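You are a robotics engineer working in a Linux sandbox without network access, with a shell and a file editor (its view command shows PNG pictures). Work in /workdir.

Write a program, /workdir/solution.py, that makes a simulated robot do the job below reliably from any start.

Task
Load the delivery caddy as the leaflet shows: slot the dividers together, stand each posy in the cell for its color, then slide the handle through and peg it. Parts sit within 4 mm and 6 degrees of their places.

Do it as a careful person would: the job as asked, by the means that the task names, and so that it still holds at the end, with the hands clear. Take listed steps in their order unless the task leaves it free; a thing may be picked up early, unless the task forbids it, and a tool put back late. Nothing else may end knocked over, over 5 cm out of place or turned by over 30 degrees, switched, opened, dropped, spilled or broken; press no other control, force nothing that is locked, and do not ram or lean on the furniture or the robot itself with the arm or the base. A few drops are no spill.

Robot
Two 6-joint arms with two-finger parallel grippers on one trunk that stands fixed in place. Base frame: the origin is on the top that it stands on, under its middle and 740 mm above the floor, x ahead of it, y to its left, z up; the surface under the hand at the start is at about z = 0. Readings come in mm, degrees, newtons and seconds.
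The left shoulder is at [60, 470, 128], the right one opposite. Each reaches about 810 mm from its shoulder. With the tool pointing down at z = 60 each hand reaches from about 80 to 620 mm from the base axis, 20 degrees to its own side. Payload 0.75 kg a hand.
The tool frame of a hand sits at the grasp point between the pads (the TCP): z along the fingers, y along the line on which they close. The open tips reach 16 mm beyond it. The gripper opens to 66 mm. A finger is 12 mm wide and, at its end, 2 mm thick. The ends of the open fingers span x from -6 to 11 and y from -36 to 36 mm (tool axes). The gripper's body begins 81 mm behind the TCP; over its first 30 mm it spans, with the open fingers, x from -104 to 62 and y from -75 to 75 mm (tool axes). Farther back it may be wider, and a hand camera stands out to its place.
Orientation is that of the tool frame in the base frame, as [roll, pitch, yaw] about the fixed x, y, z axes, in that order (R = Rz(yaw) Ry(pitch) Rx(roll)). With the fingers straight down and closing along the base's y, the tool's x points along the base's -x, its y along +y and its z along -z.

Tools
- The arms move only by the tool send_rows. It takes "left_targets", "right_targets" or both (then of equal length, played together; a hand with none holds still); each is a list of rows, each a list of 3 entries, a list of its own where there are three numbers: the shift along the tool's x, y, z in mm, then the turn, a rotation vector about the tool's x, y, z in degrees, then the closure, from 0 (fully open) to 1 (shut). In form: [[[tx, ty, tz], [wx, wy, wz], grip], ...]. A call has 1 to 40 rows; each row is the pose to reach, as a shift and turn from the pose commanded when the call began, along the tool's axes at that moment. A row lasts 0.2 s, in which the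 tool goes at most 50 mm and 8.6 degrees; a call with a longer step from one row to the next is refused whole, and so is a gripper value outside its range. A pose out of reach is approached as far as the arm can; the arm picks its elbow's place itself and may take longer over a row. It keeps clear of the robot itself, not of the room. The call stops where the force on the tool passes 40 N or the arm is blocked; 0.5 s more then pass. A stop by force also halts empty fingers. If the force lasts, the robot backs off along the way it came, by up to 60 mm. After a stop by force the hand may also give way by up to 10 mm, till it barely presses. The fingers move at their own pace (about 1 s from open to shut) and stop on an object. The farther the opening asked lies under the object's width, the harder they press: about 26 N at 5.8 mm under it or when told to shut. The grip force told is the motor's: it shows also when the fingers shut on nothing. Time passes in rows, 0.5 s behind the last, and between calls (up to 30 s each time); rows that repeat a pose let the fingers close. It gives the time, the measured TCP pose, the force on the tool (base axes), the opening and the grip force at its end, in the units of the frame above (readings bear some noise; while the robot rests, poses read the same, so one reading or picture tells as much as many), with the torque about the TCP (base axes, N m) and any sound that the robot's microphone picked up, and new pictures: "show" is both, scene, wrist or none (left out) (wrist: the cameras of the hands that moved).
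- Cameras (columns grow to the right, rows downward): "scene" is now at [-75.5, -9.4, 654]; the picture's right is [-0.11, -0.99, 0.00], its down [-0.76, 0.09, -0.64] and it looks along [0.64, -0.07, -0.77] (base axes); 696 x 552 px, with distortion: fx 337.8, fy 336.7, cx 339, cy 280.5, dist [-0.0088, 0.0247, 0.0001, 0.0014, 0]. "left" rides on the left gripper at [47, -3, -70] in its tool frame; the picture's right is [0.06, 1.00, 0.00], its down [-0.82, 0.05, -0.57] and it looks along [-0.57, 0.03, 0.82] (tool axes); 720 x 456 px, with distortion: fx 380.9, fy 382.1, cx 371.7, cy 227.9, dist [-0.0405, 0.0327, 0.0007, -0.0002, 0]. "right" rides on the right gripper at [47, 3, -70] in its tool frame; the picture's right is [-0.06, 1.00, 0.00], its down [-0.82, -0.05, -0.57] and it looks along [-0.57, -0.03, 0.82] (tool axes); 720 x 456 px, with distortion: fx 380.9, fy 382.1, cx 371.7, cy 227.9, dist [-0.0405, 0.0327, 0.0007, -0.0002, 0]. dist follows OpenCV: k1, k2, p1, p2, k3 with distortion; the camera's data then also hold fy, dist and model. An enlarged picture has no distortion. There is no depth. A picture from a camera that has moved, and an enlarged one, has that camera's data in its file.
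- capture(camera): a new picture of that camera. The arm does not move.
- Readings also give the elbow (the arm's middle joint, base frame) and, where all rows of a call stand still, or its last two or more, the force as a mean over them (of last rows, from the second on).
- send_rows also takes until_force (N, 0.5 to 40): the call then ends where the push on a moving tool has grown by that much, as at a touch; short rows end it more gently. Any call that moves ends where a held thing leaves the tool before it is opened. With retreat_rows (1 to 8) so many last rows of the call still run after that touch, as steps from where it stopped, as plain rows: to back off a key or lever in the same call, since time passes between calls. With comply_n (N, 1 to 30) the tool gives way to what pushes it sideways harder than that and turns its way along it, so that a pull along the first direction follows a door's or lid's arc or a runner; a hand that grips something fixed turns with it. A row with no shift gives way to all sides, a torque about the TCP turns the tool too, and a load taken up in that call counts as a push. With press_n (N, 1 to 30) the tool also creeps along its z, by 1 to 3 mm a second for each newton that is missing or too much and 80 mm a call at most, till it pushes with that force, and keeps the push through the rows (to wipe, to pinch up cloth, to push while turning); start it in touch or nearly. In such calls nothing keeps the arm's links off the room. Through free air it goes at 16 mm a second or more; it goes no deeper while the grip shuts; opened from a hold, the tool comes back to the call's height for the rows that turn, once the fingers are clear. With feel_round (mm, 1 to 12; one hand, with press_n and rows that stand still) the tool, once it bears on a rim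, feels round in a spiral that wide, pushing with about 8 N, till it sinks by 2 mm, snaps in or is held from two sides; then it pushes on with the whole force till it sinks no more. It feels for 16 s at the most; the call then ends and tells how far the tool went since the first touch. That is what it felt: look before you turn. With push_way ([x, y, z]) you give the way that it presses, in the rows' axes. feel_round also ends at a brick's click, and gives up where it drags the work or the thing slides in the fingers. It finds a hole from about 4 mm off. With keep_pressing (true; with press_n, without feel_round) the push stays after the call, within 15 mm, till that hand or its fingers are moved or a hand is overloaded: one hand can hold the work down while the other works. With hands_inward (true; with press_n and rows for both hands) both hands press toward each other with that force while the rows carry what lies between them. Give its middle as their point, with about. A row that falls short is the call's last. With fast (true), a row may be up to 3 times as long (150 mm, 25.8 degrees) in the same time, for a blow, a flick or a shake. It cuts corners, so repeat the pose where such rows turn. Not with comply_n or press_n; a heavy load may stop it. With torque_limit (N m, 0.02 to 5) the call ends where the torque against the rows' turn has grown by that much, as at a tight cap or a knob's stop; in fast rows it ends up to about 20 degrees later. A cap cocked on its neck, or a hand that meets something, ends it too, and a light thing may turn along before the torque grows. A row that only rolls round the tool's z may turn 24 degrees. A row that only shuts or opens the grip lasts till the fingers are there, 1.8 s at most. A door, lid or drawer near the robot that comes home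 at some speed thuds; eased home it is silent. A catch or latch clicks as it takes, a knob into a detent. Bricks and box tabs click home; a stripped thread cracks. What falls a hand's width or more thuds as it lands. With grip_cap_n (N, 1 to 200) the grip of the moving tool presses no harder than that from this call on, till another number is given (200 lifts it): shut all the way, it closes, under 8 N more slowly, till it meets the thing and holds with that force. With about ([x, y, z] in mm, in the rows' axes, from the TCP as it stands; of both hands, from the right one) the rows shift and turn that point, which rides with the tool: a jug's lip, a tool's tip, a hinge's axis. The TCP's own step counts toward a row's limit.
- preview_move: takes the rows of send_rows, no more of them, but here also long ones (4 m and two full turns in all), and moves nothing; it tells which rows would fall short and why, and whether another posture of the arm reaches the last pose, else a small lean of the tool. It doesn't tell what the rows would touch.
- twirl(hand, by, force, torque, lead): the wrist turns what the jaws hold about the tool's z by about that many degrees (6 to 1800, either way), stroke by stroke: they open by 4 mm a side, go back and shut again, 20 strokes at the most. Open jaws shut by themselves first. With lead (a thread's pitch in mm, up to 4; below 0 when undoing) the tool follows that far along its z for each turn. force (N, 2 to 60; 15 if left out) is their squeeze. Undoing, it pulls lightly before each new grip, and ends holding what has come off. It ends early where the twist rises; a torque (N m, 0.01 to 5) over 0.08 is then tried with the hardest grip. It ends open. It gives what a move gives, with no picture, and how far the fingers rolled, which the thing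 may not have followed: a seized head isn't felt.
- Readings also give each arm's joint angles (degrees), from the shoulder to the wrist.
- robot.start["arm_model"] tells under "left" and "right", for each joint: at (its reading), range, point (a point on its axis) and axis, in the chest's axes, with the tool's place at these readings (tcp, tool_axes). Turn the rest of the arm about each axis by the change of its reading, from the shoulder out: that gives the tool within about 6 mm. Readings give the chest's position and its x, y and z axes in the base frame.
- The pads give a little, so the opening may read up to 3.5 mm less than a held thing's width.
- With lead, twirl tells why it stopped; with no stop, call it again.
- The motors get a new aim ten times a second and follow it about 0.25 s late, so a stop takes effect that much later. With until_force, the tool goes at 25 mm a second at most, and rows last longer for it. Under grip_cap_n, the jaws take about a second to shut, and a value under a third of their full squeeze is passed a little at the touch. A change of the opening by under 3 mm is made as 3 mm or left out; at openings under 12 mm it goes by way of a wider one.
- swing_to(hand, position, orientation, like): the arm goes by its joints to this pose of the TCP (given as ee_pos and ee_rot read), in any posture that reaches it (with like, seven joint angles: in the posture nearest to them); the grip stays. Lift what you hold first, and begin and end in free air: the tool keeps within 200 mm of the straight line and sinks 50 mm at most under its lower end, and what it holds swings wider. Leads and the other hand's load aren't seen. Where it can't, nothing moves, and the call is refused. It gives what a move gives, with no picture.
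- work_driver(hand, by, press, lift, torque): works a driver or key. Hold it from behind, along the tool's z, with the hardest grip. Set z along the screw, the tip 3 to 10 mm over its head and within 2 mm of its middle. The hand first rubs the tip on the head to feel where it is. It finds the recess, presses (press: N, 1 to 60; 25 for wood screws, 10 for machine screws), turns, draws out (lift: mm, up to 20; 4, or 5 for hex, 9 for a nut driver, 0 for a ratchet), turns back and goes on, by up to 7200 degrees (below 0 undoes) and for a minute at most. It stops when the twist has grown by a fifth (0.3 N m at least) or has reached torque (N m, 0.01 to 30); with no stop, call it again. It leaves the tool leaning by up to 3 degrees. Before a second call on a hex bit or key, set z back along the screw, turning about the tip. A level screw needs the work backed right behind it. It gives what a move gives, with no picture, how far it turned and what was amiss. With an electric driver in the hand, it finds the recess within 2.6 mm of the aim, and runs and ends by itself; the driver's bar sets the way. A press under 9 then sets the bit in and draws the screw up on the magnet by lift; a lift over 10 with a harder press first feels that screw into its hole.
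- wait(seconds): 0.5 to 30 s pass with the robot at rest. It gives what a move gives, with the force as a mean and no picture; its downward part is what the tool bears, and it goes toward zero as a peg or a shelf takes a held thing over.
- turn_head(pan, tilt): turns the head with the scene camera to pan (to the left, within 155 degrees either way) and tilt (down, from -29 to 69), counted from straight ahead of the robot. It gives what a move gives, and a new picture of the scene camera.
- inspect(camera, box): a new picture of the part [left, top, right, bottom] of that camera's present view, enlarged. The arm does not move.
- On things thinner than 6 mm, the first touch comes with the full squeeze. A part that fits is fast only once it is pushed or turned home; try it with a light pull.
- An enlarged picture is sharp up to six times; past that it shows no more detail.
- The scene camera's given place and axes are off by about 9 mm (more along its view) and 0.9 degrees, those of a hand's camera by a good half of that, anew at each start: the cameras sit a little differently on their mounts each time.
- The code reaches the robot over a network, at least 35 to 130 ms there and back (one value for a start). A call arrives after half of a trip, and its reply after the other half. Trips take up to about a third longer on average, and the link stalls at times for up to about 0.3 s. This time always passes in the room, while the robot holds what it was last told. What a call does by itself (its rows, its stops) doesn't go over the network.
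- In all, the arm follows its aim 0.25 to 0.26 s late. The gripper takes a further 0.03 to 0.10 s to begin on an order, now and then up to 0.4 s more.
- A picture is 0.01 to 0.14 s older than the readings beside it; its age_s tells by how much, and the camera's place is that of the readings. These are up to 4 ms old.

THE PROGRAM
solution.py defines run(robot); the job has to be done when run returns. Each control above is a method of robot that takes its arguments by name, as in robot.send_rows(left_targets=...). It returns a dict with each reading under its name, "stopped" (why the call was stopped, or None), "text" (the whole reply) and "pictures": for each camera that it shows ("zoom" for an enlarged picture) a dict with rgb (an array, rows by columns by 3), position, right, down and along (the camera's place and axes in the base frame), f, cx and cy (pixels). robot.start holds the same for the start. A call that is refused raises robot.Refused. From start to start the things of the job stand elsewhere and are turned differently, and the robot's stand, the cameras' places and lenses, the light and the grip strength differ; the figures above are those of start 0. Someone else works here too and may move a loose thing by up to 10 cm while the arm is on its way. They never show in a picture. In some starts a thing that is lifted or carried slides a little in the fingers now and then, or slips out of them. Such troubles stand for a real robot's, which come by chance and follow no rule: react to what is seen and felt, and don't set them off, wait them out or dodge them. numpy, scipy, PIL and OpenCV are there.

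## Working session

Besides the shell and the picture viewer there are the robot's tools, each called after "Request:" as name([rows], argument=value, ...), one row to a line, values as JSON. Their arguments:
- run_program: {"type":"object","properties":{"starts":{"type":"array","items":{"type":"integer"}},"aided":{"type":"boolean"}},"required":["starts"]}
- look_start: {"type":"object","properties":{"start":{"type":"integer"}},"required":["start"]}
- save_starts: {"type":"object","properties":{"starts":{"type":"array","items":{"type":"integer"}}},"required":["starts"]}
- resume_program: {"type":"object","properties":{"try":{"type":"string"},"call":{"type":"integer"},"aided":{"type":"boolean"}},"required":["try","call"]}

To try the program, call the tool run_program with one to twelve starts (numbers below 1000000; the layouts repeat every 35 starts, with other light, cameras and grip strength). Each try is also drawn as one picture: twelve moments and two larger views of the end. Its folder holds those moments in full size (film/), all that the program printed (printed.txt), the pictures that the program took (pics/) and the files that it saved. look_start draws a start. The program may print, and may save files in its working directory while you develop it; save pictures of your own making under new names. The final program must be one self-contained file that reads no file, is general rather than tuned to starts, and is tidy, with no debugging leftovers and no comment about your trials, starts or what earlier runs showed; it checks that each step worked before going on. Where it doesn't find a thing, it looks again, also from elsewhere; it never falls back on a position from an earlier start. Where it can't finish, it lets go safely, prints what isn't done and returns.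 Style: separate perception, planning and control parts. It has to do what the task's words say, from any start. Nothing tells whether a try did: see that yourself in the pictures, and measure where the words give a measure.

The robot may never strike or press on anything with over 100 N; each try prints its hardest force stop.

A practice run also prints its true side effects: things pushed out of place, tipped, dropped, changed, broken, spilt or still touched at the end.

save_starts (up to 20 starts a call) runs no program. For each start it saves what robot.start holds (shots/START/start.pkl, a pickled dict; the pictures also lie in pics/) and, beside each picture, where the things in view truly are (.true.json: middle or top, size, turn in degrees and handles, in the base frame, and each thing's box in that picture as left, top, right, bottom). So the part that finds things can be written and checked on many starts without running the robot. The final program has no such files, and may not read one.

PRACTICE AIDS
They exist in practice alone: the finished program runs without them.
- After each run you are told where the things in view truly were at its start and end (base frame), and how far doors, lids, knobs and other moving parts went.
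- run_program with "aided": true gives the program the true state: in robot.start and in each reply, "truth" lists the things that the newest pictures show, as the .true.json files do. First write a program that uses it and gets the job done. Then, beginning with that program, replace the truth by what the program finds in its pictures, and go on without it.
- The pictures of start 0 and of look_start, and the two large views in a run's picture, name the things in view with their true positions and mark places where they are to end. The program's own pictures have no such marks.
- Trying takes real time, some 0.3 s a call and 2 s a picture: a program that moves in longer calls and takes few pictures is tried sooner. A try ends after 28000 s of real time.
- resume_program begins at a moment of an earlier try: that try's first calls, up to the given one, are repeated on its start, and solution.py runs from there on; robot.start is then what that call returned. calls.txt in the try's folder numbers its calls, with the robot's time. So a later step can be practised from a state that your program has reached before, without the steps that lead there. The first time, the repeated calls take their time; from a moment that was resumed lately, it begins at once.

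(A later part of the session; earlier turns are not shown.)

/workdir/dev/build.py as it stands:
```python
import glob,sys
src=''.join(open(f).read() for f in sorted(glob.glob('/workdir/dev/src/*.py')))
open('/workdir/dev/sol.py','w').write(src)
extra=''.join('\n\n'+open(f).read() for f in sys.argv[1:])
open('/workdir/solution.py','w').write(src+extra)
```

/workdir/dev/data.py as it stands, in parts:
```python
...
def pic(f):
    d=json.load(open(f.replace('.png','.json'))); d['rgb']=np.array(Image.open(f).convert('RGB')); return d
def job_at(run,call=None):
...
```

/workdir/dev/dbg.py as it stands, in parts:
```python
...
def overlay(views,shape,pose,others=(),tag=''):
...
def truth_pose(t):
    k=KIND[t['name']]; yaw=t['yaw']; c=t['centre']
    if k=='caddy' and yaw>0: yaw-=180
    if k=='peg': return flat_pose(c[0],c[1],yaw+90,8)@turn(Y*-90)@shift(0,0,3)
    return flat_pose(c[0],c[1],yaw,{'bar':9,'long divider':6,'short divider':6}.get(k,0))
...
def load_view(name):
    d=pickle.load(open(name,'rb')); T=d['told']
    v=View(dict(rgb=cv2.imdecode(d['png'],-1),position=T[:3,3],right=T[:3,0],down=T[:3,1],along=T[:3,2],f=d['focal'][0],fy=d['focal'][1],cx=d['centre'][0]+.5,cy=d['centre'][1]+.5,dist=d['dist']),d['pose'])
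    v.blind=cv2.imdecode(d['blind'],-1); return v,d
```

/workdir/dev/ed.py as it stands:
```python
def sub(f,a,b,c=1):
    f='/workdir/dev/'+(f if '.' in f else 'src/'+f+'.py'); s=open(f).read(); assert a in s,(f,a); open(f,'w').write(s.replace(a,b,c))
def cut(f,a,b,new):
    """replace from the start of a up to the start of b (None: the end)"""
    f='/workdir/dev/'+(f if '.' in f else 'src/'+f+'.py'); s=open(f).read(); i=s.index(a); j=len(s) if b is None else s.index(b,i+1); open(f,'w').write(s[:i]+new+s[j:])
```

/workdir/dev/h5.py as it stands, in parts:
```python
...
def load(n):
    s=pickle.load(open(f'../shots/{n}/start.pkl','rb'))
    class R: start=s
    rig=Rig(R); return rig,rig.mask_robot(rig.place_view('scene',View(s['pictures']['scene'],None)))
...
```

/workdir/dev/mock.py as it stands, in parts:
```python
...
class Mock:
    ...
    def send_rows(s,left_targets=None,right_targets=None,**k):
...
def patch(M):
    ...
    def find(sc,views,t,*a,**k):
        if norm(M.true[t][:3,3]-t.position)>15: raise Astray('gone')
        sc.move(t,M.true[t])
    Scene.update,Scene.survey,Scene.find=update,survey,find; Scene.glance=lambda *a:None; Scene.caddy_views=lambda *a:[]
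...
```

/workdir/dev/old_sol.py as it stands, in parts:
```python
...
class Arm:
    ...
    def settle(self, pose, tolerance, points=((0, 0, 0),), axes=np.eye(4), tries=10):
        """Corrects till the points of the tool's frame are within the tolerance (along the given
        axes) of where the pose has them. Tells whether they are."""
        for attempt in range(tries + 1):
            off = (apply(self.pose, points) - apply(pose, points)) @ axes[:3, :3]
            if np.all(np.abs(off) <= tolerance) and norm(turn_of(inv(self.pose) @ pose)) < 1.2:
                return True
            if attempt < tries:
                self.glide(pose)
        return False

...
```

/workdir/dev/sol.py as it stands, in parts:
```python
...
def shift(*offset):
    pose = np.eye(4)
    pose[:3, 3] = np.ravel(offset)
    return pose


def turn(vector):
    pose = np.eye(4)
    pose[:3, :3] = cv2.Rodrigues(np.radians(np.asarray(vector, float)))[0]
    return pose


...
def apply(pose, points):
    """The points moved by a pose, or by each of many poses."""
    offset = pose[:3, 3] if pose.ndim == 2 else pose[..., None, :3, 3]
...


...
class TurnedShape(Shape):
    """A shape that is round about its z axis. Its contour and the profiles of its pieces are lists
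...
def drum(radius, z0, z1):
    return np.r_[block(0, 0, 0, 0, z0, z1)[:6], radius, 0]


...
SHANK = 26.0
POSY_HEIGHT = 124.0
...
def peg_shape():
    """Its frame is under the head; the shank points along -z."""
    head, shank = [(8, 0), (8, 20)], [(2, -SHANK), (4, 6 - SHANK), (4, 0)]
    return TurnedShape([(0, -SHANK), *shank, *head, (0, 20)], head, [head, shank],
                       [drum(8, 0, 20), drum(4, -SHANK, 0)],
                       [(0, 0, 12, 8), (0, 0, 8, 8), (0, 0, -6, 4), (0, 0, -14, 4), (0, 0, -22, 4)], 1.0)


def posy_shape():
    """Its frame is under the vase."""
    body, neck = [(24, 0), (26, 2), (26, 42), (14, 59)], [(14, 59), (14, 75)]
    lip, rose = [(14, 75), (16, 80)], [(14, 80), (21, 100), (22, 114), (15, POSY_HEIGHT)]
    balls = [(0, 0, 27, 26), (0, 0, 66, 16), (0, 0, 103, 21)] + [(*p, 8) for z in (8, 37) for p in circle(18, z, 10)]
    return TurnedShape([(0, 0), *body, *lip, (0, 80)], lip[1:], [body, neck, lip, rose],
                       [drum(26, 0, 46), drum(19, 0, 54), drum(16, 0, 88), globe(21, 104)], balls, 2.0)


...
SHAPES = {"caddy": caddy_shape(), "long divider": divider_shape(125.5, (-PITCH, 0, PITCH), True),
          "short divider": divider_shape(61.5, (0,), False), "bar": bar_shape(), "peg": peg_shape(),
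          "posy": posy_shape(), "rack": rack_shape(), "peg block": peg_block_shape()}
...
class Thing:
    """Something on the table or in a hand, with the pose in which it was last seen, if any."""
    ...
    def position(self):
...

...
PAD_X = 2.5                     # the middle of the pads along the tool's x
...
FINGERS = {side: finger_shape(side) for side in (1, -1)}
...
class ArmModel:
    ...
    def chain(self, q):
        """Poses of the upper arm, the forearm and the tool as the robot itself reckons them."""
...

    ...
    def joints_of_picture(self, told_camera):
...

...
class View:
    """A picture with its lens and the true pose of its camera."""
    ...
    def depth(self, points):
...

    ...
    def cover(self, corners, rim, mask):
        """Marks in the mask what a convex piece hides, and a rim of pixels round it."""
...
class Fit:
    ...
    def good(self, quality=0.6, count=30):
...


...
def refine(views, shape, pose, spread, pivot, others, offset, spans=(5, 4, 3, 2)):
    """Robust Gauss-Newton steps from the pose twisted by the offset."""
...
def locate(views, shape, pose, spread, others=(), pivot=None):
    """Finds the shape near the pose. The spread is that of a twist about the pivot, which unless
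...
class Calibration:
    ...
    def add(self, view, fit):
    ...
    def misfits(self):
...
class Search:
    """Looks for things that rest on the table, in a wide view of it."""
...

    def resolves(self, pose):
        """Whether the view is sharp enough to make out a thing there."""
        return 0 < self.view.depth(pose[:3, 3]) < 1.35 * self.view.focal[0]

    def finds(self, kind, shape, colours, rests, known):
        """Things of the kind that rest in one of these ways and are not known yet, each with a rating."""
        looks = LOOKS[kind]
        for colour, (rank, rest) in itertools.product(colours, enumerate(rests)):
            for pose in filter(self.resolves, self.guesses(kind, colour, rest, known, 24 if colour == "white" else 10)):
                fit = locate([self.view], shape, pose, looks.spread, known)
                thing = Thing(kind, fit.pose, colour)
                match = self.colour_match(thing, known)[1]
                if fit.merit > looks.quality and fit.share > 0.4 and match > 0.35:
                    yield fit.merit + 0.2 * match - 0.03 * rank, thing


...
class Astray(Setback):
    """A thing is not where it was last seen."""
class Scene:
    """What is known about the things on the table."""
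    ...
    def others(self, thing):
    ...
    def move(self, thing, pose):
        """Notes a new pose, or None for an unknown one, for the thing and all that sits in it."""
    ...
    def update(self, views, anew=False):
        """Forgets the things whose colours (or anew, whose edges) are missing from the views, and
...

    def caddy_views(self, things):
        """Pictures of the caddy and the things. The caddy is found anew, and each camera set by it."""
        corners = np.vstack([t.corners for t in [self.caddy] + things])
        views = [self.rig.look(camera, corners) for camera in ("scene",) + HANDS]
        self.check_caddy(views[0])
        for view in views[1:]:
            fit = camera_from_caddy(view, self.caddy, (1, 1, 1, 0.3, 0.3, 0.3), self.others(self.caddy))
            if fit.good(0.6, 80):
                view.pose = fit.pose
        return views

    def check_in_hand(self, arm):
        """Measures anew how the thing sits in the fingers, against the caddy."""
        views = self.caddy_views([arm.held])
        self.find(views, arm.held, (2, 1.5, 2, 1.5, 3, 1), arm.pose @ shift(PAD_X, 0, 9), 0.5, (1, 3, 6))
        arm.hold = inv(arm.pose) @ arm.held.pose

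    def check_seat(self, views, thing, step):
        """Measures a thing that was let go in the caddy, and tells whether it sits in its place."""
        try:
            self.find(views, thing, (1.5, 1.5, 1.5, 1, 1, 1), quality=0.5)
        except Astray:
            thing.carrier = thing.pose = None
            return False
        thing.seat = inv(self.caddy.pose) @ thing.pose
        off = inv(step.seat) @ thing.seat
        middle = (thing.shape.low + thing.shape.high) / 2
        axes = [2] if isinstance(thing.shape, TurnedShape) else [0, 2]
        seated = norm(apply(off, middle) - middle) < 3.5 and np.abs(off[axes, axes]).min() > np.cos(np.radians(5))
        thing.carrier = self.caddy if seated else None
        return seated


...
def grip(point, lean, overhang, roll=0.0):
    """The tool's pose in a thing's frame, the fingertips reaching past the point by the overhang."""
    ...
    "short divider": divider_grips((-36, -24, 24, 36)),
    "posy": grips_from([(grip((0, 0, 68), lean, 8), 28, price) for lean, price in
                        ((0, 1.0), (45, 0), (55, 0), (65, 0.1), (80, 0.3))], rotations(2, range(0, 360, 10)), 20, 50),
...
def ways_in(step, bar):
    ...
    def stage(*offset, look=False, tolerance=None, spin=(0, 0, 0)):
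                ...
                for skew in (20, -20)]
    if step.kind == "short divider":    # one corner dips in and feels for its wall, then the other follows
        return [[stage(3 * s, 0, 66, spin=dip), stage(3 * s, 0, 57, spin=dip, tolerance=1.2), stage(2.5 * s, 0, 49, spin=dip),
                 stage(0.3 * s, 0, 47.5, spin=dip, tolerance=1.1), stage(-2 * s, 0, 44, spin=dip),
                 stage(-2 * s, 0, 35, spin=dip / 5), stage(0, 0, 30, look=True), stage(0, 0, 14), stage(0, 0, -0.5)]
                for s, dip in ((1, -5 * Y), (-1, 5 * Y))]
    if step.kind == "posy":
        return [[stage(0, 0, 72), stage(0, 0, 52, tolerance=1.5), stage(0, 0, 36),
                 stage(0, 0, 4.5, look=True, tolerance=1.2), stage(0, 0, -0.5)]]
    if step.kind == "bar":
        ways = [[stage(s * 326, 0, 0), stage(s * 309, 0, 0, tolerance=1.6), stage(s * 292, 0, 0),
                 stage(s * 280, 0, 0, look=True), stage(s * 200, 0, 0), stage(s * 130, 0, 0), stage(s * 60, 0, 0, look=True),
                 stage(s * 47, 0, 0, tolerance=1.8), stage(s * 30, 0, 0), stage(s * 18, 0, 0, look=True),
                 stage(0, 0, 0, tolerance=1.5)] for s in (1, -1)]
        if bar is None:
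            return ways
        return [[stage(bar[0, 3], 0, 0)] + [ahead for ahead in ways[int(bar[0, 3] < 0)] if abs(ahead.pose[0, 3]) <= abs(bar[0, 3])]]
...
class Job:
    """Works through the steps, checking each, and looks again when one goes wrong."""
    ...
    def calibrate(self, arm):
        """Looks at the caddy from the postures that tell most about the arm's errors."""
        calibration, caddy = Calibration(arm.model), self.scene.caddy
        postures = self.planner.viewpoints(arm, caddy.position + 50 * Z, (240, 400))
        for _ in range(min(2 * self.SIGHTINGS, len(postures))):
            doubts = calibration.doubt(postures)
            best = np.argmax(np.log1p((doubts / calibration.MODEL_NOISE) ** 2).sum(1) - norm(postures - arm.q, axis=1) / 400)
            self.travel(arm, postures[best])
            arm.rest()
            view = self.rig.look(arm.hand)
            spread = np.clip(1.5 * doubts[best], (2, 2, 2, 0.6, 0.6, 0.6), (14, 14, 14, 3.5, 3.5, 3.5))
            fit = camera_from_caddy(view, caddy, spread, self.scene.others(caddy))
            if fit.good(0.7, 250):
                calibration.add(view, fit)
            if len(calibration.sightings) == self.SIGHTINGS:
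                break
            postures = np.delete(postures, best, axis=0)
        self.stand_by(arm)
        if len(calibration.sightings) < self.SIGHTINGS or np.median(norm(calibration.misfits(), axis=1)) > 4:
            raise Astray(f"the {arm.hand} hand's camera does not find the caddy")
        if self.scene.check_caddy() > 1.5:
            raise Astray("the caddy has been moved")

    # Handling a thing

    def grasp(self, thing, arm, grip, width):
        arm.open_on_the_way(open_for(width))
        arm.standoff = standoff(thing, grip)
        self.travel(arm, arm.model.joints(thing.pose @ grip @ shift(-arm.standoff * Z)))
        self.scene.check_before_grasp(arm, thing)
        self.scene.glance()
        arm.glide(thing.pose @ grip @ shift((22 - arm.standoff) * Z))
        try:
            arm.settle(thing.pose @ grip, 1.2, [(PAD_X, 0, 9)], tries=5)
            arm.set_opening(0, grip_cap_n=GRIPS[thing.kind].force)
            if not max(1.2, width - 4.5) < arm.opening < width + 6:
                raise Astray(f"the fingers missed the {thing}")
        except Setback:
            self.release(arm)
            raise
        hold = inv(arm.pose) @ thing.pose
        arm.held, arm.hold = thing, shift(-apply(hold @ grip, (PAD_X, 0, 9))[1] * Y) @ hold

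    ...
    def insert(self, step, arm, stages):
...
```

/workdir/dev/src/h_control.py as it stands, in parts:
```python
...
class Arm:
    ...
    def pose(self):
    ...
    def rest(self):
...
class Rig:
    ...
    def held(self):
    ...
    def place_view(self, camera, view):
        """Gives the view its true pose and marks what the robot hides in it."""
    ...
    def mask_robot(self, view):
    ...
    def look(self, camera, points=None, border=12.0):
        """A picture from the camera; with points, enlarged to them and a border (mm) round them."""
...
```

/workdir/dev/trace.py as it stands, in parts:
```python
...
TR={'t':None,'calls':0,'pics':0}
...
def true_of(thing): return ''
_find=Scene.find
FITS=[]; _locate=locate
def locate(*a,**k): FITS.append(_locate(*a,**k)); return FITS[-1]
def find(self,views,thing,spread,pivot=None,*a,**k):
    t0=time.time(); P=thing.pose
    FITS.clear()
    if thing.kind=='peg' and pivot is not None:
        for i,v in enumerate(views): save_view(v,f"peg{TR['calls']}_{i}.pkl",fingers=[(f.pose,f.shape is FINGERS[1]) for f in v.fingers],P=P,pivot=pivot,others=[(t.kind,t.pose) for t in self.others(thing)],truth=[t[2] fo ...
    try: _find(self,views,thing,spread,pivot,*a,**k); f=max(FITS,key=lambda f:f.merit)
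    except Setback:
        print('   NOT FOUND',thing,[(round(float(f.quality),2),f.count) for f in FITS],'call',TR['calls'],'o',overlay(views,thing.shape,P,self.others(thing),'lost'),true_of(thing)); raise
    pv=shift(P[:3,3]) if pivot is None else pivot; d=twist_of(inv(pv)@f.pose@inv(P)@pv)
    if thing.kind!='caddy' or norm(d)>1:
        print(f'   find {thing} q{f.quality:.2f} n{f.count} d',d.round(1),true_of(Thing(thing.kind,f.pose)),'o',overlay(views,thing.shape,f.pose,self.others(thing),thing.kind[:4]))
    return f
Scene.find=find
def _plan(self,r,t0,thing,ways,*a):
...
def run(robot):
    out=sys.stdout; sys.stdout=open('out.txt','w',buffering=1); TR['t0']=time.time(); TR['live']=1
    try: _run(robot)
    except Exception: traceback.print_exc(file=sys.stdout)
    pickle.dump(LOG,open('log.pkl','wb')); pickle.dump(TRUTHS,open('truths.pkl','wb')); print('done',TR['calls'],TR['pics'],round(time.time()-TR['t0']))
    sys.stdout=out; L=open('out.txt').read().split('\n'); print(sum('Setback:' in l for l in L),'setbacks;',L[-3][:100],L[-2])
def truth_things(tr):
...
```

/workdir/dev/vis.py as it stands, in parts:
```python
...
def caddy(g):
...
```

View /workdir/dev/m.png

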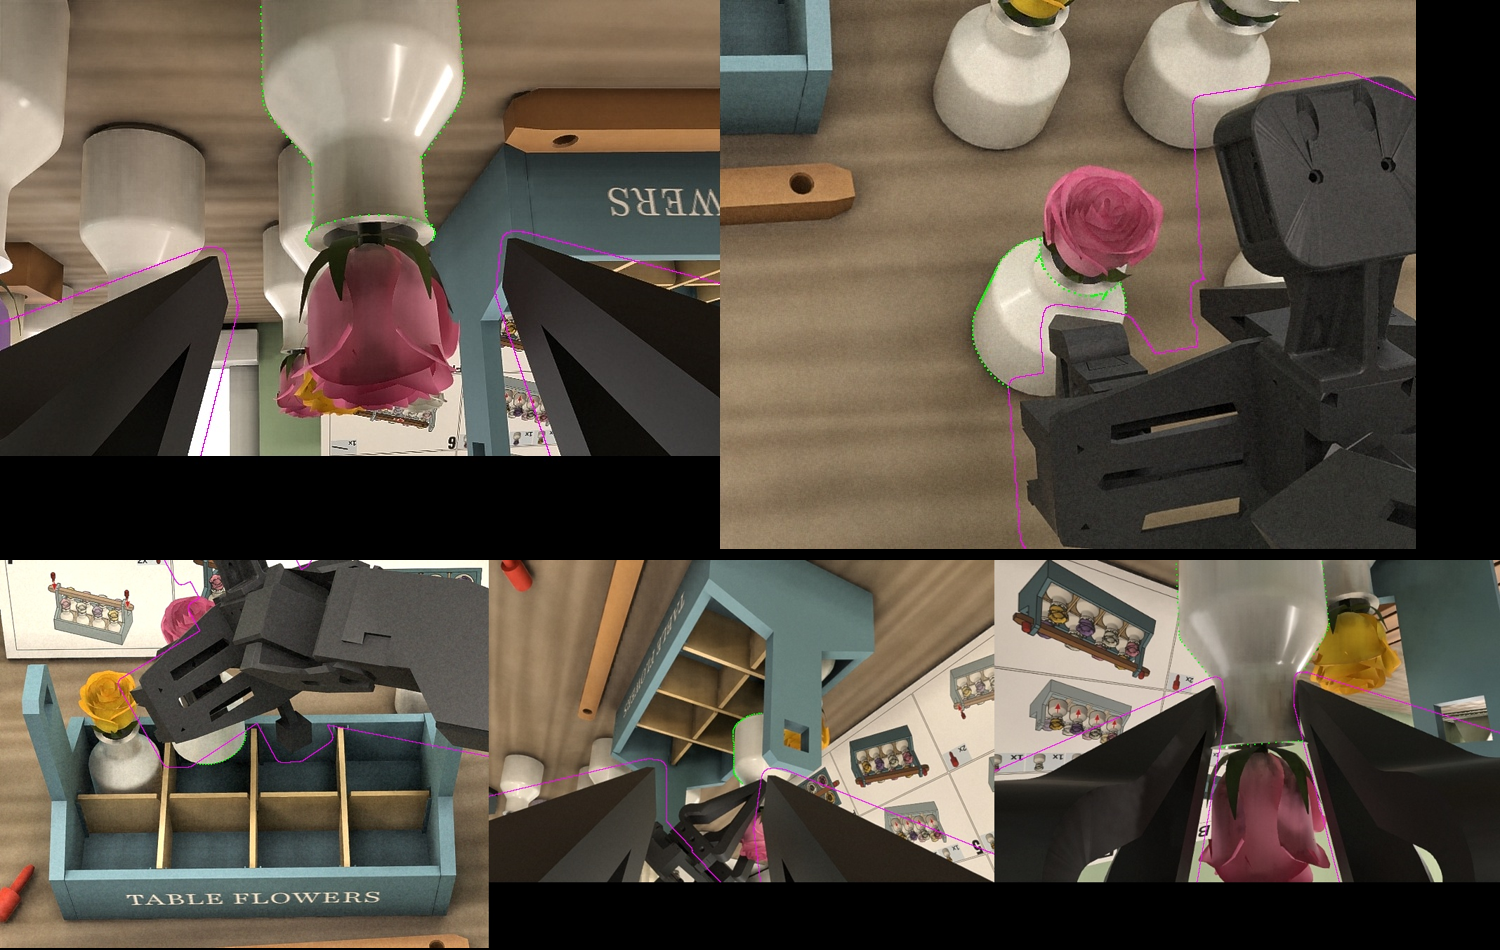

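```bash
cd /workdir/dev; python3 build.py dbg.py; cat > c4.py <<'E'
from data import *
import re
# posy close-ups: pictures in pics/ of the hand cameras, with states
def cases():
    for run in sorted(glob.glob('/workdir/runs/02[12]_*')):
        name=run.split('/')[-1]; S,_=pickle.load(open(run+'/states.pkl','rb')); L=open(run+'/out.txt').read()
        for f in sorted(glob.glob(run+'/pics/*.png')): yield name,f
from collections import Counter
print(sorted(os.listdir('/workdir/runs/022_start237/pics'))[::6])
print(json.load(open('/workdir/runs/022_start237/pics/571_zoom.json')))
E
python3 c4.py
```

```text
['000_left.json', '006_scene.json', '009_zoom.json', '012_zoom.json', '021_left.json', '033_left.json', '045_zoom.json', '056_right.json', '068_right.json', '077_left.json', '086_zoom.json', '092_zoom.json', '097_zoom.json', '105_zoom.json', '110_zoom.json', '119_zoom.json', '131_zoom.json', '140_zoom.json', '145_zoom.json', '154_zoom.json', '164_zoom.json', '173_zoom.json', '177_zoom.json', '186_zoom.json', '196_zoom.json', '205_zoom.json', '210_zoom.json', '218_zoom.json', '227_zoom.json', '234_zoom.json', '239_zoom.json', '247_zoom.json', '257_zoom.json', '266_zoom.json', '269_left.json', '272_zoom.json', '275_zoom.json', '279_zoom.json', '287_zoom.json', '295_zoom.json', '304_zoom.json', '308_zoom.json', '316_zoom.json', '324_zoom.json', '330_zoom.json', '334_zoom.json', '342_zoom.json', '350_zoom.json', '359_zoom.json', '363_zoom.json', '371_zoom.json', '378_zoom.json', '386_zoom.json', '390_zoom.json', '398_zoom.json', '405_zoom.json', '413_zoom.json', '417_zoom.json', '425_zoom.json', '432_zoom.json', '439_zoom.json', '444_zoom.json', '453_zoom.json', '461_zoom.json', '469_zoom.json', '473_zoom.json', '477_zoom.json', '485_left.json', '495_zoom.json', '503_left.json',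 '510_left.json', '517_left.json', '523_left.json', '527_right.json', '530_zoom.json', '533_zoom.json', '537_scene.json', '545_zoom.json', '552_zoom.json', '559_zoom.json', '563_scene.json', '571_zoom.json', '577_zoom.json', '584_zoom.json', '589_scene.json', '597_right.json', '605_right.json', '612_right.json', '616_zoom.json']
{'position': [172.4, -328.5, 329.6], 'right': [-0.8773, 0.4798, -0.0063], 'down': [0.1391, 0.2666, 0.9537], 'along': [0.4593, 0.8359, -0.3006], 'f': 635.4, 'cx': 386.2, 'cy': 385.9, 'age_s': 0.122}
```

```bash
cd /workdir/dev; cat > c4.py <<'E'
from data import *
import re
def cases(pat,kind):
    for run in sorted(glob.glob(f'/workdir/runs/{pat}')):
        name=run.split('/')[-1]; S,_=pickle.load(open(run+'/states.pkl','rb'))
        F=sorted(glob.glob(run+'/pics/*.png'))
        trip=[F[i-2:i] for i in range(2,len(F)) if F[i].endswith('scene.png') and json.load(open(F[i-2][:-3]+'json'))['position'][2]<400 and json.load(open(F[i-1][:-3]+'json'))['position'][2]>600]
        seen=set()
        for c in S:
            for k,e in enumerate(S[c]['arms']):
                if e['held'] is None or (e['held'],round(e['taken_from'][0,3])) in seen: continue
                seen.add((e['held'],round(e['taken_from'][0,3])))
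                job=job_at(name,c); a=job.arms[k]
                if a.held.kind!=kind: continue
                P=a.taken_from; want=(P@inv(a.hold)@shift(-55*Z)@a.model.camera)[:3,3]
                t=min(trip,key=lambda t:norm(json.load(open(t[0][:-3]+'json'))['position']-want))
                if norm(json.load(open(t[0][:-3]+'json'))['position']-want)>45: continue
                th=a.held; a.held=None
                v=job.rig.place_view(a.hand,View(pic(t[0]),None)); q=a.model.joints_of_picture(v.told); C=a.model.chain(q)[2]; r=job.rig.readings
                r[a.hand+'_ee_pos']=C[:3,3]; r[a.hand+'_ee_rot']=Rotation.from_matrix(C[:3,:3]).as_euler('xyz',degrees=True); r[a.hand+'_joint angles']=np.insert(q,2,0); r[a.hand+'_opening']=50 if kind=='posy' else 29
                V=[job.rig.mask_robot(v),job.rig.mask_robot(job.rig.place_view('scene',View(pic(t[1]),None)))]
                yield name,V,P,[o for o in job.scene.others(th) if norm(o.position-P[:3,3])<250]
def mk_posy(p):
    rb,zb,R,z1,rm,zm,rn,z2,z3,rl,zl=p
    body, neck = [(rb, 0), (R, zb), (R, z1),(rm,zm), (rn, z2)], [(rn, z2), (rn, z3)]
    lip, rose = [(rn, z3), (rl, zl)], [(14, zl), (21, 100), (22, 114), (15, POSY_HEIGHT)]
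    return TurnedShape([(0, 0), *body, *lip, (0, zl)], lip[1:], [body, neck, lip, rose],[drum(26, 0, 46)], [], 2.0)
def mk_peg(p):
    L,rt,zt,rs,R,z1,r2,z2=p
    head, shank = [(R, 0), (R, z1),(r2,z2)], [(rt, -L), (rs, zt), (rs, 0)]
    return TurnedShape([(0, -L), *shank, *head, (0, z2)], head[:1], [head, shank],[drum(8, 0, 20)],[], 1.0)
if __name__=='__main__':
    kind=sys.argv[1]
    C=list(cases('022_*' if kind=='posy' else '02[12]_*',kind))
    C=[c for c in C if c[2][2,3]<(6 if kind=='posy' else 10) and '241' not in c[0]][::2]; print(len(C))
    mk,p=(mk_posy,[24,2,26,42,23,48.5,14,60.5,76,16,82]) if kind=='posy' else (mk_peg,[26,2,-20,4,8,18.5,6.5,20])
    z0,sp=(0,(3,3,.3,.1,.1,.01)) if kind=='posy' else (8,(3,3,.3,.1,.1,5))
    def score(sh,sp=sp):
        fs=[refine(V,sh,shift((z0-P[2,3])*Z)@P,np.array(sp,float),shift(P[:3,3]),O,np.zeros(6),(8,5,3,2)) for n,V,P,O in C]
        return np.mean([f.quality for f in fs]),min(f.quality for f in fs),np.mean([f.pose[2,3] for f in fs])
    print('old',score(SHAPES[kind])); p=np.array(p,float); best=score(mk(p)); print(best,flush=True)
    for d in (1,.5,.25) if kind=='posy' else (.5,.25,.12):
        for i in range(len(p)):
            for s in (1,-1):
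                q=p.copy(); q[i]+=s*d; b=score(mk(q))
                if b[0]>best[0]+.0005: p,best=q,b; break
        print(p,best,flush=True)
E
(timeout 560 python3 c4.py posy > m1.txt 2>&1 & timeout 560 python3 c4.py peg > m2.txt 2>&1; wait); cat m1.txt m2.txt
```

```text
29
old (np.float64(0.6190657419690414), np.float64(0.4666666666666667), np.float64(0.11335885985605394))
(np.float64(0.7971090741183078), np.float64(0.6435643564356436), np.float64(-0.04171952032967879))
[25.   3.  26.  43.  23.  47.5 14.  60.5 77.  16.  82. ] (np.float64(0.8402822383385311), np.float64(0.6409090909090909), np.float64(-0.016134128709738974))
[25.5  3.  26.  43.  23.5 47.  14.  60.5 77.5 16.  82. ] (np.float64(0.8607456493925846), np.float64(0.6035242290748899), np.float64(-0.023602378848096687))
[25.5   3.   26.   43.   23.5  47.   14.   60.75 77.75 16.   82.  ] (np.float64(0.8622680639875332), np.float64(0.5911111111111111), np.float64(-0.025331933361849756))
30
old (np.float64(0.7021641187730315), np.float64(0.184), np.float64(7.921604579133738))
(np.float64(0.8017177357768858), np.float64(0.1782178217821782), np.float64(7.925938523462951))
[ 26.    2.  -20.5   4.    8.   18.5   6.5  20. ] (np.float64(0.8077802681983406), np.float64(0.17), np.float64(7.927028685520368))
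[ 26.     2.25 -20.5    4.     7.75  18.75   6.25  20.  ] (np.float64(0.8396200300527151), np.float64(0.18181818181818182), np.float64(8.016261918127904))
[ 25.88   2.13 -20.62   3.88   7.87  18.75   6.37  20.  ] (np.float64(0.8719598485201455), np.float64(0.18556701030927836), np.float64(7.983200179410129))
```

```bash
cd /workdir/dev; cat > _e.py <<'E'
from ed import *
sub('b_kit','''    head, shank = [(8, 0), (8, 20)], [(2, -SHANK), (4, 6 - SHANK), (4, 0)]
    return TurnedShape([(0, -SHANK), *shank, *head, (0, 20)], head, [head, shank],''','''    head, shank = [(7.9, 0), (7.9, 18.7), (6.4, 20)], [(2.1, -SHANK), (3.9, 5.4 - SHANK), (3.9, 0)]
    return TurnedShape([(0, -SHANK), *shank, *head, (0, 20)], head[:1], [head, shank],''')
sub('b_kit','''[(24, 0), (26, 2), (26, 42), (14, 59)], [(14, 59), (14, 75)]
    lip, rose = [(14, 75), (16, 80)], [(14, 80), (21, 100)''','''[(25.5, 0), (26, 3), (26, 43.3), (14, 60.7)], [(14, 60.7), (14, 77.7)]
    lip, rose = [(14, 77.7), (16, 82)], [(14, 82), (21, 100)''')
sub('b_kit','*lip, (0, 80)]','*lip, (0, 82)]')
sub('g_plan','grip((0, 0, 68), lean, 8)','grip((0, 0, 69.5), lean, 8)')
sub('g_plan','stage(0, 0, 4.5, look=True, tolerance=1.2), stage(0, 0, -0.5)]]','stage(0, 0, 3.5, look=True, tolerance=1.2), stage(0, 0, -1)]]')
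E
python3 _e.py; python3 build.py dbg.py; cat p7.py; cat > c5.py <<'E'
from data import *
for run in sorted(glob.glob('/workdir/runs/'+sys.argv[1])):
    calls=sorted({int(f.split('peg')[-1].split('_')[0]) for f in glob.glob(run+'/peg*_0.pkl')}); hold={}
    for c in calls:
        VD=[load_view(f'{run}/peg{c}_{i}.pkl') for i in range(3)]; d=VD[0][1]; V=[v for v,_ in VD]
        O=[Thing(k,p) for k,p in d['others']]; cad=O[0].pose
        if d['P'][2,3]<150: continue
        tr=[t for T in d['truth'] for t in T]; tc=next(t for t in tr if t['name']=='delivery caddy'); TC=truth_pose(tc)
        tp=max((t for t in tr if t['name']=='handle peg'),key=lambda t:t['centre'][2]); true=apply(inv(TC),tp['centre']); out=[]
        for mode in (0,1):
            for v,dd in VD:
                F=[Thing('finger',p,shape=FINGERS[1 if s else -1]) for p,s in dd['fingers']]
                if mode==0: v.fingers=F
                else:
                    v.fingers=[]
                    for f in F:
                        for piece in f.shape.pieces: v.cover(apply(f.pose,piece),3*v.focal[0]/norm(f.position-v.eye),v.blind)
            f=locate(V,SHAPES['peg'],d['P'],(2,1.5,2,1.5,3,1),O,d['pivot'])
            out.append(f"q{f.quality:.2f} n{f.count:3d} {(apply(inv(cad)@f.pose,(0,0,-3))-true).round(1)}")
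        print(run[-3:],c,true.round(0),*out)
E
python3 c5.py '022*'
```

```text
"""detection on saved views, in their own frame: python3 p7.py RUNPAT [views] [all rests]"""
from data import *
class R:
    def held(s): return []
for f in sorted(glob.glob(f'/workdir/runs/{sys.argv[1]}/pano.pkl')):
    n=int(f.split('start')[1].split('/')[0]); T=things_of(json.load(open(f'/workdir/shots/{n%35}/pics/000_scene.true.json'))['things'])
    v,d=load_view(f); W=camera_from_caddy(v,T[0],[12,12,16,1.5,1.5,1.5]).pose@inv(v.pose)
    for k in (eval(sys.argv[2]) if len(sys.argv)>2 else [1]):
        v,d=load_view(f if k==1 else f.replace('pano',f'view{k}')); v.pose=W@v.pose
        t0=time.time(); sc=Scene(R()); sc.surveyed=len(sys.argv)>3; sc.update([v]); out=[]; worst=0
        for th in sc.kit:
            if th.pose is None: out.append(f'-{th}') if k==1 else 0; continue
            d=min([norm(t.position-th.position) for t in T if str(t)==str(th)] or [0])
            if d>5: out.append(f'{th} off {d:.0f} {th.position.round(0)}')
            else: worst=max(worst,d); out.append(f'+{th}') if k>1 else 0
        print(n,k,f'{worst:.1f}',out,f'{time.time()-t0:.1f}s',flush=True)
235 543 [-152.   -1.  201.] q0.92 n292 [0.1 0.3 0.5] q0.94 n236 [-0.5  0.7  0.4]
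235 552 [-147.   -1.  170.] q0.93 n159 [-0.3  0.8 -0.1] q0.92 n106 [-0.2  0.8 -0.1]
235 574 [156.   1. 203.] q0.89 n179 [-0.3 -1.4  0.9] q0.88 n127 [-0.4 -1.4  0.9]
235 581 [145.   2. 170.] q0.94 n 89 [ 0.4 -1.8  0.6] q0.97 n 38 [ 0.5 -1.9  0.5]
237 533 [-155.    0.  201.] q0.92 n295 [ 0.1 -0.5 -0.2] q0.93 n238 [-0.2 -0.6 -0.2]
237 539 [-147.    1.  171.] q0.86 n184 [-0.3 -0.8  1. ] q0.87 n117 [-0.5 -0.3  0.9]
237 559 [152.  -1. 202.] q0.95 n268 [-0.   0.4  0.2] q0.94 n198 [-0.3  0.4  0.3]
237 567 [145.  -1. 172.] q0.91 n149 [ 0.5 -0.2 -0.5] q0.93 n 80 [-0.1 -0.3 -0.4]
238 636 [-152.    1.  200.] q0.93 n281 [ 0.8 -0.2  0.5] q0.92 n201 [ 0.7 -0.3  0.5]
238 643 [-146.    1.  172.] q0.93 n175 [-0.4  0.3  0.3] q0.92 n119 [-0.4  0.3  0.3]
238 679 [152.   1. 201.] q0.95 n284 [-0.2 -1.2  0.4] q0.96 n244 [-0.2 -1.2  0.4]
238 685 [146.   1. 173.] q0.91 n203 [-0.  -1.3  0.1] q0.90 n134 [ 0.1 -0.9  0. ]
241 492 [-155.   -1.  201.] q0.88 n228 [0.5 0.6 0.6] q0.84 n141 [0.1 0.8 0.8]
241 498 [-146.    0.  172.] q0.91 n131 [-0.2  0.6  0.1] q0.91 n 61 [-0.4  0.7  0.2]
248 598 [-156.    0.  203.] q0.88 n288 [ 1.  -0.2  0.1] q0.88 n230 [ 1.  -0.2  0.1]
248 604 [-148.    1.  173.] q0.89 n181 [ 0.5 -0.4 -0.1] q0.87 n131 [ 0.4 -0.5 -0.1]
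248 625 [151.   1. 200.] q0.91 n199 [ 0.2 -0.9  0.2] q0.94 n166 [ 0.2 -0.9  0.2]
248 634 [146.   2. 171.] q0.87 n137 [-0.2 -0.9  0.7] q0.92 n105 [-0.1 -0.5  0.8]
250 518 [-155.   -1.  202.] q0.91 n298 [-0.5  0.5 -0.1] q0.93 n223 [-0.5  0.3 -0.1]
250 524 [-146.    1.  172.] q0.88 n194 [-1.1  0.5 -0.2] q0.85 n111 [-1.   0.5 -0.2]
250 560 [156.   3. 201.] q0.93 n204 [-0.6 -0.6 -0.1] q0.93 n169 [-0.9 -0.7 -0. ]
250 568 [145.   2. 173.] q0.90 n145 [-0.1 -1.5 -0.5] q0.85 n 86 [-0.3 -1.  -0.4]
267 556 [-152.   -0.  201.] q0.93 n215 [ 0.2  0.1 -0.3] q0.92 n174 [ 0.1  0.8 -0.4]
267 563 [-146.   -1.  171.] q0.89 n116 [-0.4 -0.   0.3] q0.81 n 70 [-0.8  0.7 -0.1]
267 614 [152.  -2. 200.] q0.90 n270 [-0.   0.6  0.3] q0.90 n223 [0.  0.6 0.3]
267 622 [145.   0. 172.] q0.85 n170 [-0.   0.9  0.7] q0.84 n119 [0.  0.9 0.7]
269 519 [-153.    0.  202.] q0.95 n160 [0.6 0.8 0.1] q0.92 n115 [0.6 0.6 0.1]
269 527 [-147.   -1.  173.] q0.97 n 91 [ 0.1  1.3 -0.6] q0.98 n 47 [ 0.1  1.2 -0.5]
269 564 [152.   2. 199.] q0.97 n230 [ 0.2 -0.1  0.1] q0.99 n194 [ 0.1 -0.1  0. ]
269 571 [146.   0. 172.] q0.90 n166 [-0.  -0.1  0. ] q0.95 n134 [-0.2 -0.1  0. ]
```

```bash
cd /workdir/dev; cat > _e.py <<'E'
from ed import *
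cut('f_scene','    def find(self','    def caddy_views(','''    def forget(self, thing):
        self.move(thing.carrier or thing, None)

    def find(self, views, thing, spread, pivot=None, tries=((1, 0), (3, 0)), quality=0.56):
        """Fits the thing near where it should be, and if that fails, farther around. Each try
        widens the spread by a factor, and swings the thing by an angle about the pivot's y."""
        fits = []
        for factor, swing in tries:
            pose = pivot @ turn(swing * Y) @ inv(pivot) @ thing.pose if swing else thing.pose
            fits.append(locate(views, thing.shape, pose, np.multiply(spread, factor), self.others(thing), pivot))
            if fits[-1].good(quality + 0.15, max(30, fits[0].count)):
                break
        fits = [fit for fit in fits if fit.good(quality, max(30, fits[0].count))]
        if fits:
            self.move(thing, max(fits, key=lambda fit: fit.merit).pose)
        return bool(fits)

    def check_before_grasp(self, arm, thing):
        """Measures a thing anew; the camera of the hand that is about to take it has the last word."""
        views = [self.rig.look(arm.hand, thing.corners), self.rig.look("scene", thing.corners, 60)]
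        spin = 5 if isinstance(thing.shape, TurnedShape) else 1
        if not self.find(views, thing, (3, 3, 1, 0.3, 0.3, spin)):
            self.forget(thing)
            raise Astray(f"the {thing} is not where it was expected")
        self.find(views[:1], thing, (1, 1, 1, 0.2, 0.2, spin / 3), tries=[(1, 0)])

    def check_caddy(self, view=None):
        """Measures the caddy anew, and tells how far it has moved."""
        before = self.caddy.corners
        if not self.find([view or self.rig.look("scene", before)], self.caddy, (2.5, 2.5, 0, 0, 0, 0.8), quality=0.62):
            self.forget(self.caddy)
            raise Astray("the caddy has been moved")
        return norm(self.caddy.corners - before, axis=1).max()

''')
sub('f_scene','''        self.find(views, arm.held, (2, 1.5, 2, 1.5, 3, 1), arm.pose @ shift(PAD_X, 0, 9), 0.5, (1, 3, 6))
''','''        tries = [(1, 0), (3, 0), (6, 0)] + [(3, side * swing) for swing in (18, 36, 56) for side in (1, -1)]
        if not self.find(views, arm.held, (2, 1.5, 2, 1.5, 3, 1), arm.pose @ shift(PAD_X, 0, 9), tries):
            raise Astray(f"the {arm.held} is not made out in the fingers")
''')
sub('f_scene','''        try:
            self.find(views, thing, (1.5, 1.5, 1.5, 1, 1, 1), quality=0.5)
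        except Astray:
''','''        if not self.find(views, thing, (1.5, 1.5, 1.5, 1, 1, 1)):
''')
sub('i_job','''                raise Astray(f"the fingers missed the {thing}")''','''                self.scene.forget(thing)
                raise Astray(f"the fingers missed the {thing}")''')
sub('i_job','''        if len(calibration.sightings) < self.SIGHTINGS or np.median(norm(calibration.misfits(), axis=1)) > 4:
            raise Astray(f"the {arm.hand} hand's camera does not find the caddy")
        if self.scene.check_caddy() > 1.5:
            raise Astray("the caddy has been moved")
''','''        if self.scene.check_caddy() > 1.5:
            raise Astray("the caddy has been moved")
        if len(calibration.sightings) < self.SIGHTINGS or np.median(norm(calibration.misfits(), axis=1)) > 4:
            raise Astray(f"the {arm.hand} hand's camera does not find the caddy")
''')
sub('f_find','''                    yield fit.merit + 0.2 * match - 0.03 * rank, thing''','''                    yield fit.merit + 0.2 * match - 0.03 * rank + 0.1 * np.log(self.sharpness(pose)), thing''')
sub('f_find','''    def resolves(self, pose):
        """Whether the view is sharp enough to make out a thing there."""
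        return 0 < self.view.depth(pose[:3, 3]) < 1.35 * self.view.focal[0]
''','''    def sharpness(self, pose):
        """Pixels to the millimetre on a thing there."""
        return self.view.focal[0] / self.view.depth(pose[:3, 3])

    def resolves(self, pose):
        return self.sharpness(pose) > 0.74
''')
cut('trace.py','    if thing.kind==\'peg\' and pivot','    pv=shift','''    if not _find(self,views,thing,spread,pivot,*a,**k):
        if k.get('tries')!=[(1,0)]: print('   NOT FOUND',thing,[(round(float(f.quality),2),f.count) for f in FITS],'call',TR['calls'],'o',overlay(views,thing.shape,P,self.others(thing),'lost'),true_of(thing))
        return False
    f=next(f for f in FITS if f.pose is thing.pose)
    if thing.kind=='caddy': TR['cq']=min(TR.get('cq',(1,0)),(round(float(f.quality),2),f.count))
''')
sub('trace.py',"    return f\nScene.find","    return True\nScene.find")
sub('trace.py',"round(time.time()-TR['t0']))\n    sys.stdout=out","round(time.time()-TR['t0']),TR.get('cq'))\n    sys.stdout=out")
sub('mock.py','''raise Astray('gone')
        sc.move(t,M.true[t])''','''return False
        sc.move(t,M.true[t]); return True''')
E
python3 _e.py; python3 build.py dbg.py; (timeout 570 python3 p7.py '021*' [1] a > m1.txt 2>&1 & timeout 570 python3 p7.py '0[12][29]*' [1] a > m2.txt 2>&1; wait); cat m1.txt m2.txt
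```

```text
212 1 2.4 ['purple posy off 38 [478. -73.  26.]'] 28.3s
213 1 3.7 ['-peg', 'purple posy off 37 [ 340. -114.   26.]'] 26.6s
215 1 1.9 [] 26.3s
216 1 2.8 [] 27.3s
220 1 3.9 ['-peg'] 29.5s
221 1 2.7 [] 26.1s
225 1 3.8 [] 26.7s
226 1 2.9 [] 29.3s
229 1 3.3 [] 27.3s
231 1 4.1 [] 26.3s
232 1 2.1 ['-peg'] 27.7s
234 1 0.0 ['rack off 50 [388. 312.   1.]', 'bar off 50 [196.  46.   9.]', 'peg off 51 [300. 399.   8.]', 'peg off 51 [112. 173.   8.]', 'yellow posy off 50 [ 275. -340.   -0.]', 'pink posy off 49 [ 432. -290.   -0.]', 'white posy off 50 [  51. -214.   -0.]', 'purple posy off 50 [ 288. -245.   -0.]', 'pink posy off 48 [ 555. -270.   -0.]', 'white posy off 49 [ 411. -189.   -0.]', 'purple posy off 51 [129.  20.  -0.]', 'yellow posy off 50 [ 178. -203.   -0.]', 'long divider off 50 [392. 347.   7.]', 'short divider off 50 [313. 321.   7.]', 'short divider off 50 [462. 302.   7.]', 'short divider off 50 [383. 276.   7.]'] 26.8s
102 1 3.8 [] 28.1s
71 1 1.8 [] 27.0s
73 1 2.2 ['-peg'] 29.3s
88 1 1.9 [] 27.4s
175 1 3.4 [] 26.7s
177 1 2.6 [] 26.4s
178 1 2.3 ['-peg'] 27.9s
179 1 3.1 [] 26.0s
180 1 1.8 [] 26.5s
186 1 2.0 [] 24.9s
187 1 2.4 [] 28.0s
192 1 2.2 [] 25.6s
204 1 2.4 [] 16.9s
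207 1 3.1 [] 14.7s
208 1 3.9 ['purple posy off 5 [ 555. -199.   -1.]', 'purple posy off 6 [ 124. -263.   -0.]'] 15.1s
209 1 2.1 [] 14.9s
235 1 4.4 [] 15.1s
237 1 2.9 [] 16.5s
238 1 4.4 [] 16.7s
241 1 3.7 [] 13.6s
248 1 2.5 ['-peg'] 15.1s
250 1 1.7 [] 13.8s
267 1 1.9 ['-peg'] 13.8s
269 1 2.7 ['peg off 5 [ 90. 127.   8.]'] 13.7s
```

```bash
cd /workdir/dev; cat > r4.py <<'E'
from data import *
class R:
    def held(s): return []
_f=Search.finds
def finds(s,kind,*a):
    for r,t in _f(s,kind,*a):
        if t.colour=='purple': print('  ',round(r,2),t.position.round(0))
        yield r,t
Search.finds=finds
for n in (212,213):
    f=f'/workdir/runs/021_start{n}/pano.pkl'; v,d=load_view(f)
    sc=Scene(R()); sc.surveyed=True; sc.update([v]); print([t.position.round(0) for t in sc.things if t.colour=='purple'])
E
python3 r4.py
```

```text
   0.96 [238. -56.  -0.]
   0.92 [518. -72.  -0.]
   0.91 [519. -72.  -1.]
   0.94 [492. -68.  26.]
   0.88 [494. -68.  25.]
   0.79 [602.  16.  26.]
   0.87 [491. -66.  26.]
[array([238., -56.,  -0.]), array([492., -68.,  26.])]
   1.06 [ 413. -258.    0.]
   1.02 [ 414. -259.   -1.]
   0.92 [ 390. -245.   26.]
   0.91 [ 391. -245.   25.]
   0.95 [ 379. -128.   -0.]
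   0.99 [ 378. -127.    1.]
   0.91 [ 353. -121.   26.]
[array([ 413., -258.,    0.]), array([ 378., -127.,    1.])]
```

```bash
cd /workdir/dev; cat > _e.py <<'E'
from ed import *
sub('f_find','- 0.03 * rank + 0.1 * np.log','- 0.07 * rank + 0.15 * np.log')
E
python3 _e.py; cat > inj2.py <<'E'
import random as _rnd
_I={'n':0,'at':{_rnd.choice([1,2,3,4]),_rnd.choice(range(5,13)),_rnd.choice([15,16,17])}}
_pick=Job.pick
def pick(self,thing,arm,*a):
    _pick(self,thing,arm,*a); _I['n']+=1
    if _I['n'] in _I['at']:
        print('!! INJECT drop',thing)
        for c in (1-(arm.opening+8)/66,1): self.rig.robot.send_rows(**{arm.hand+'_targets':[[[0,0,0],[0,0,0],c]]*2})
        arm.rest()
Job.pick=pick
E
python3 build.py dbg.py trace.py inj2.py
```

```text
(no output)
```

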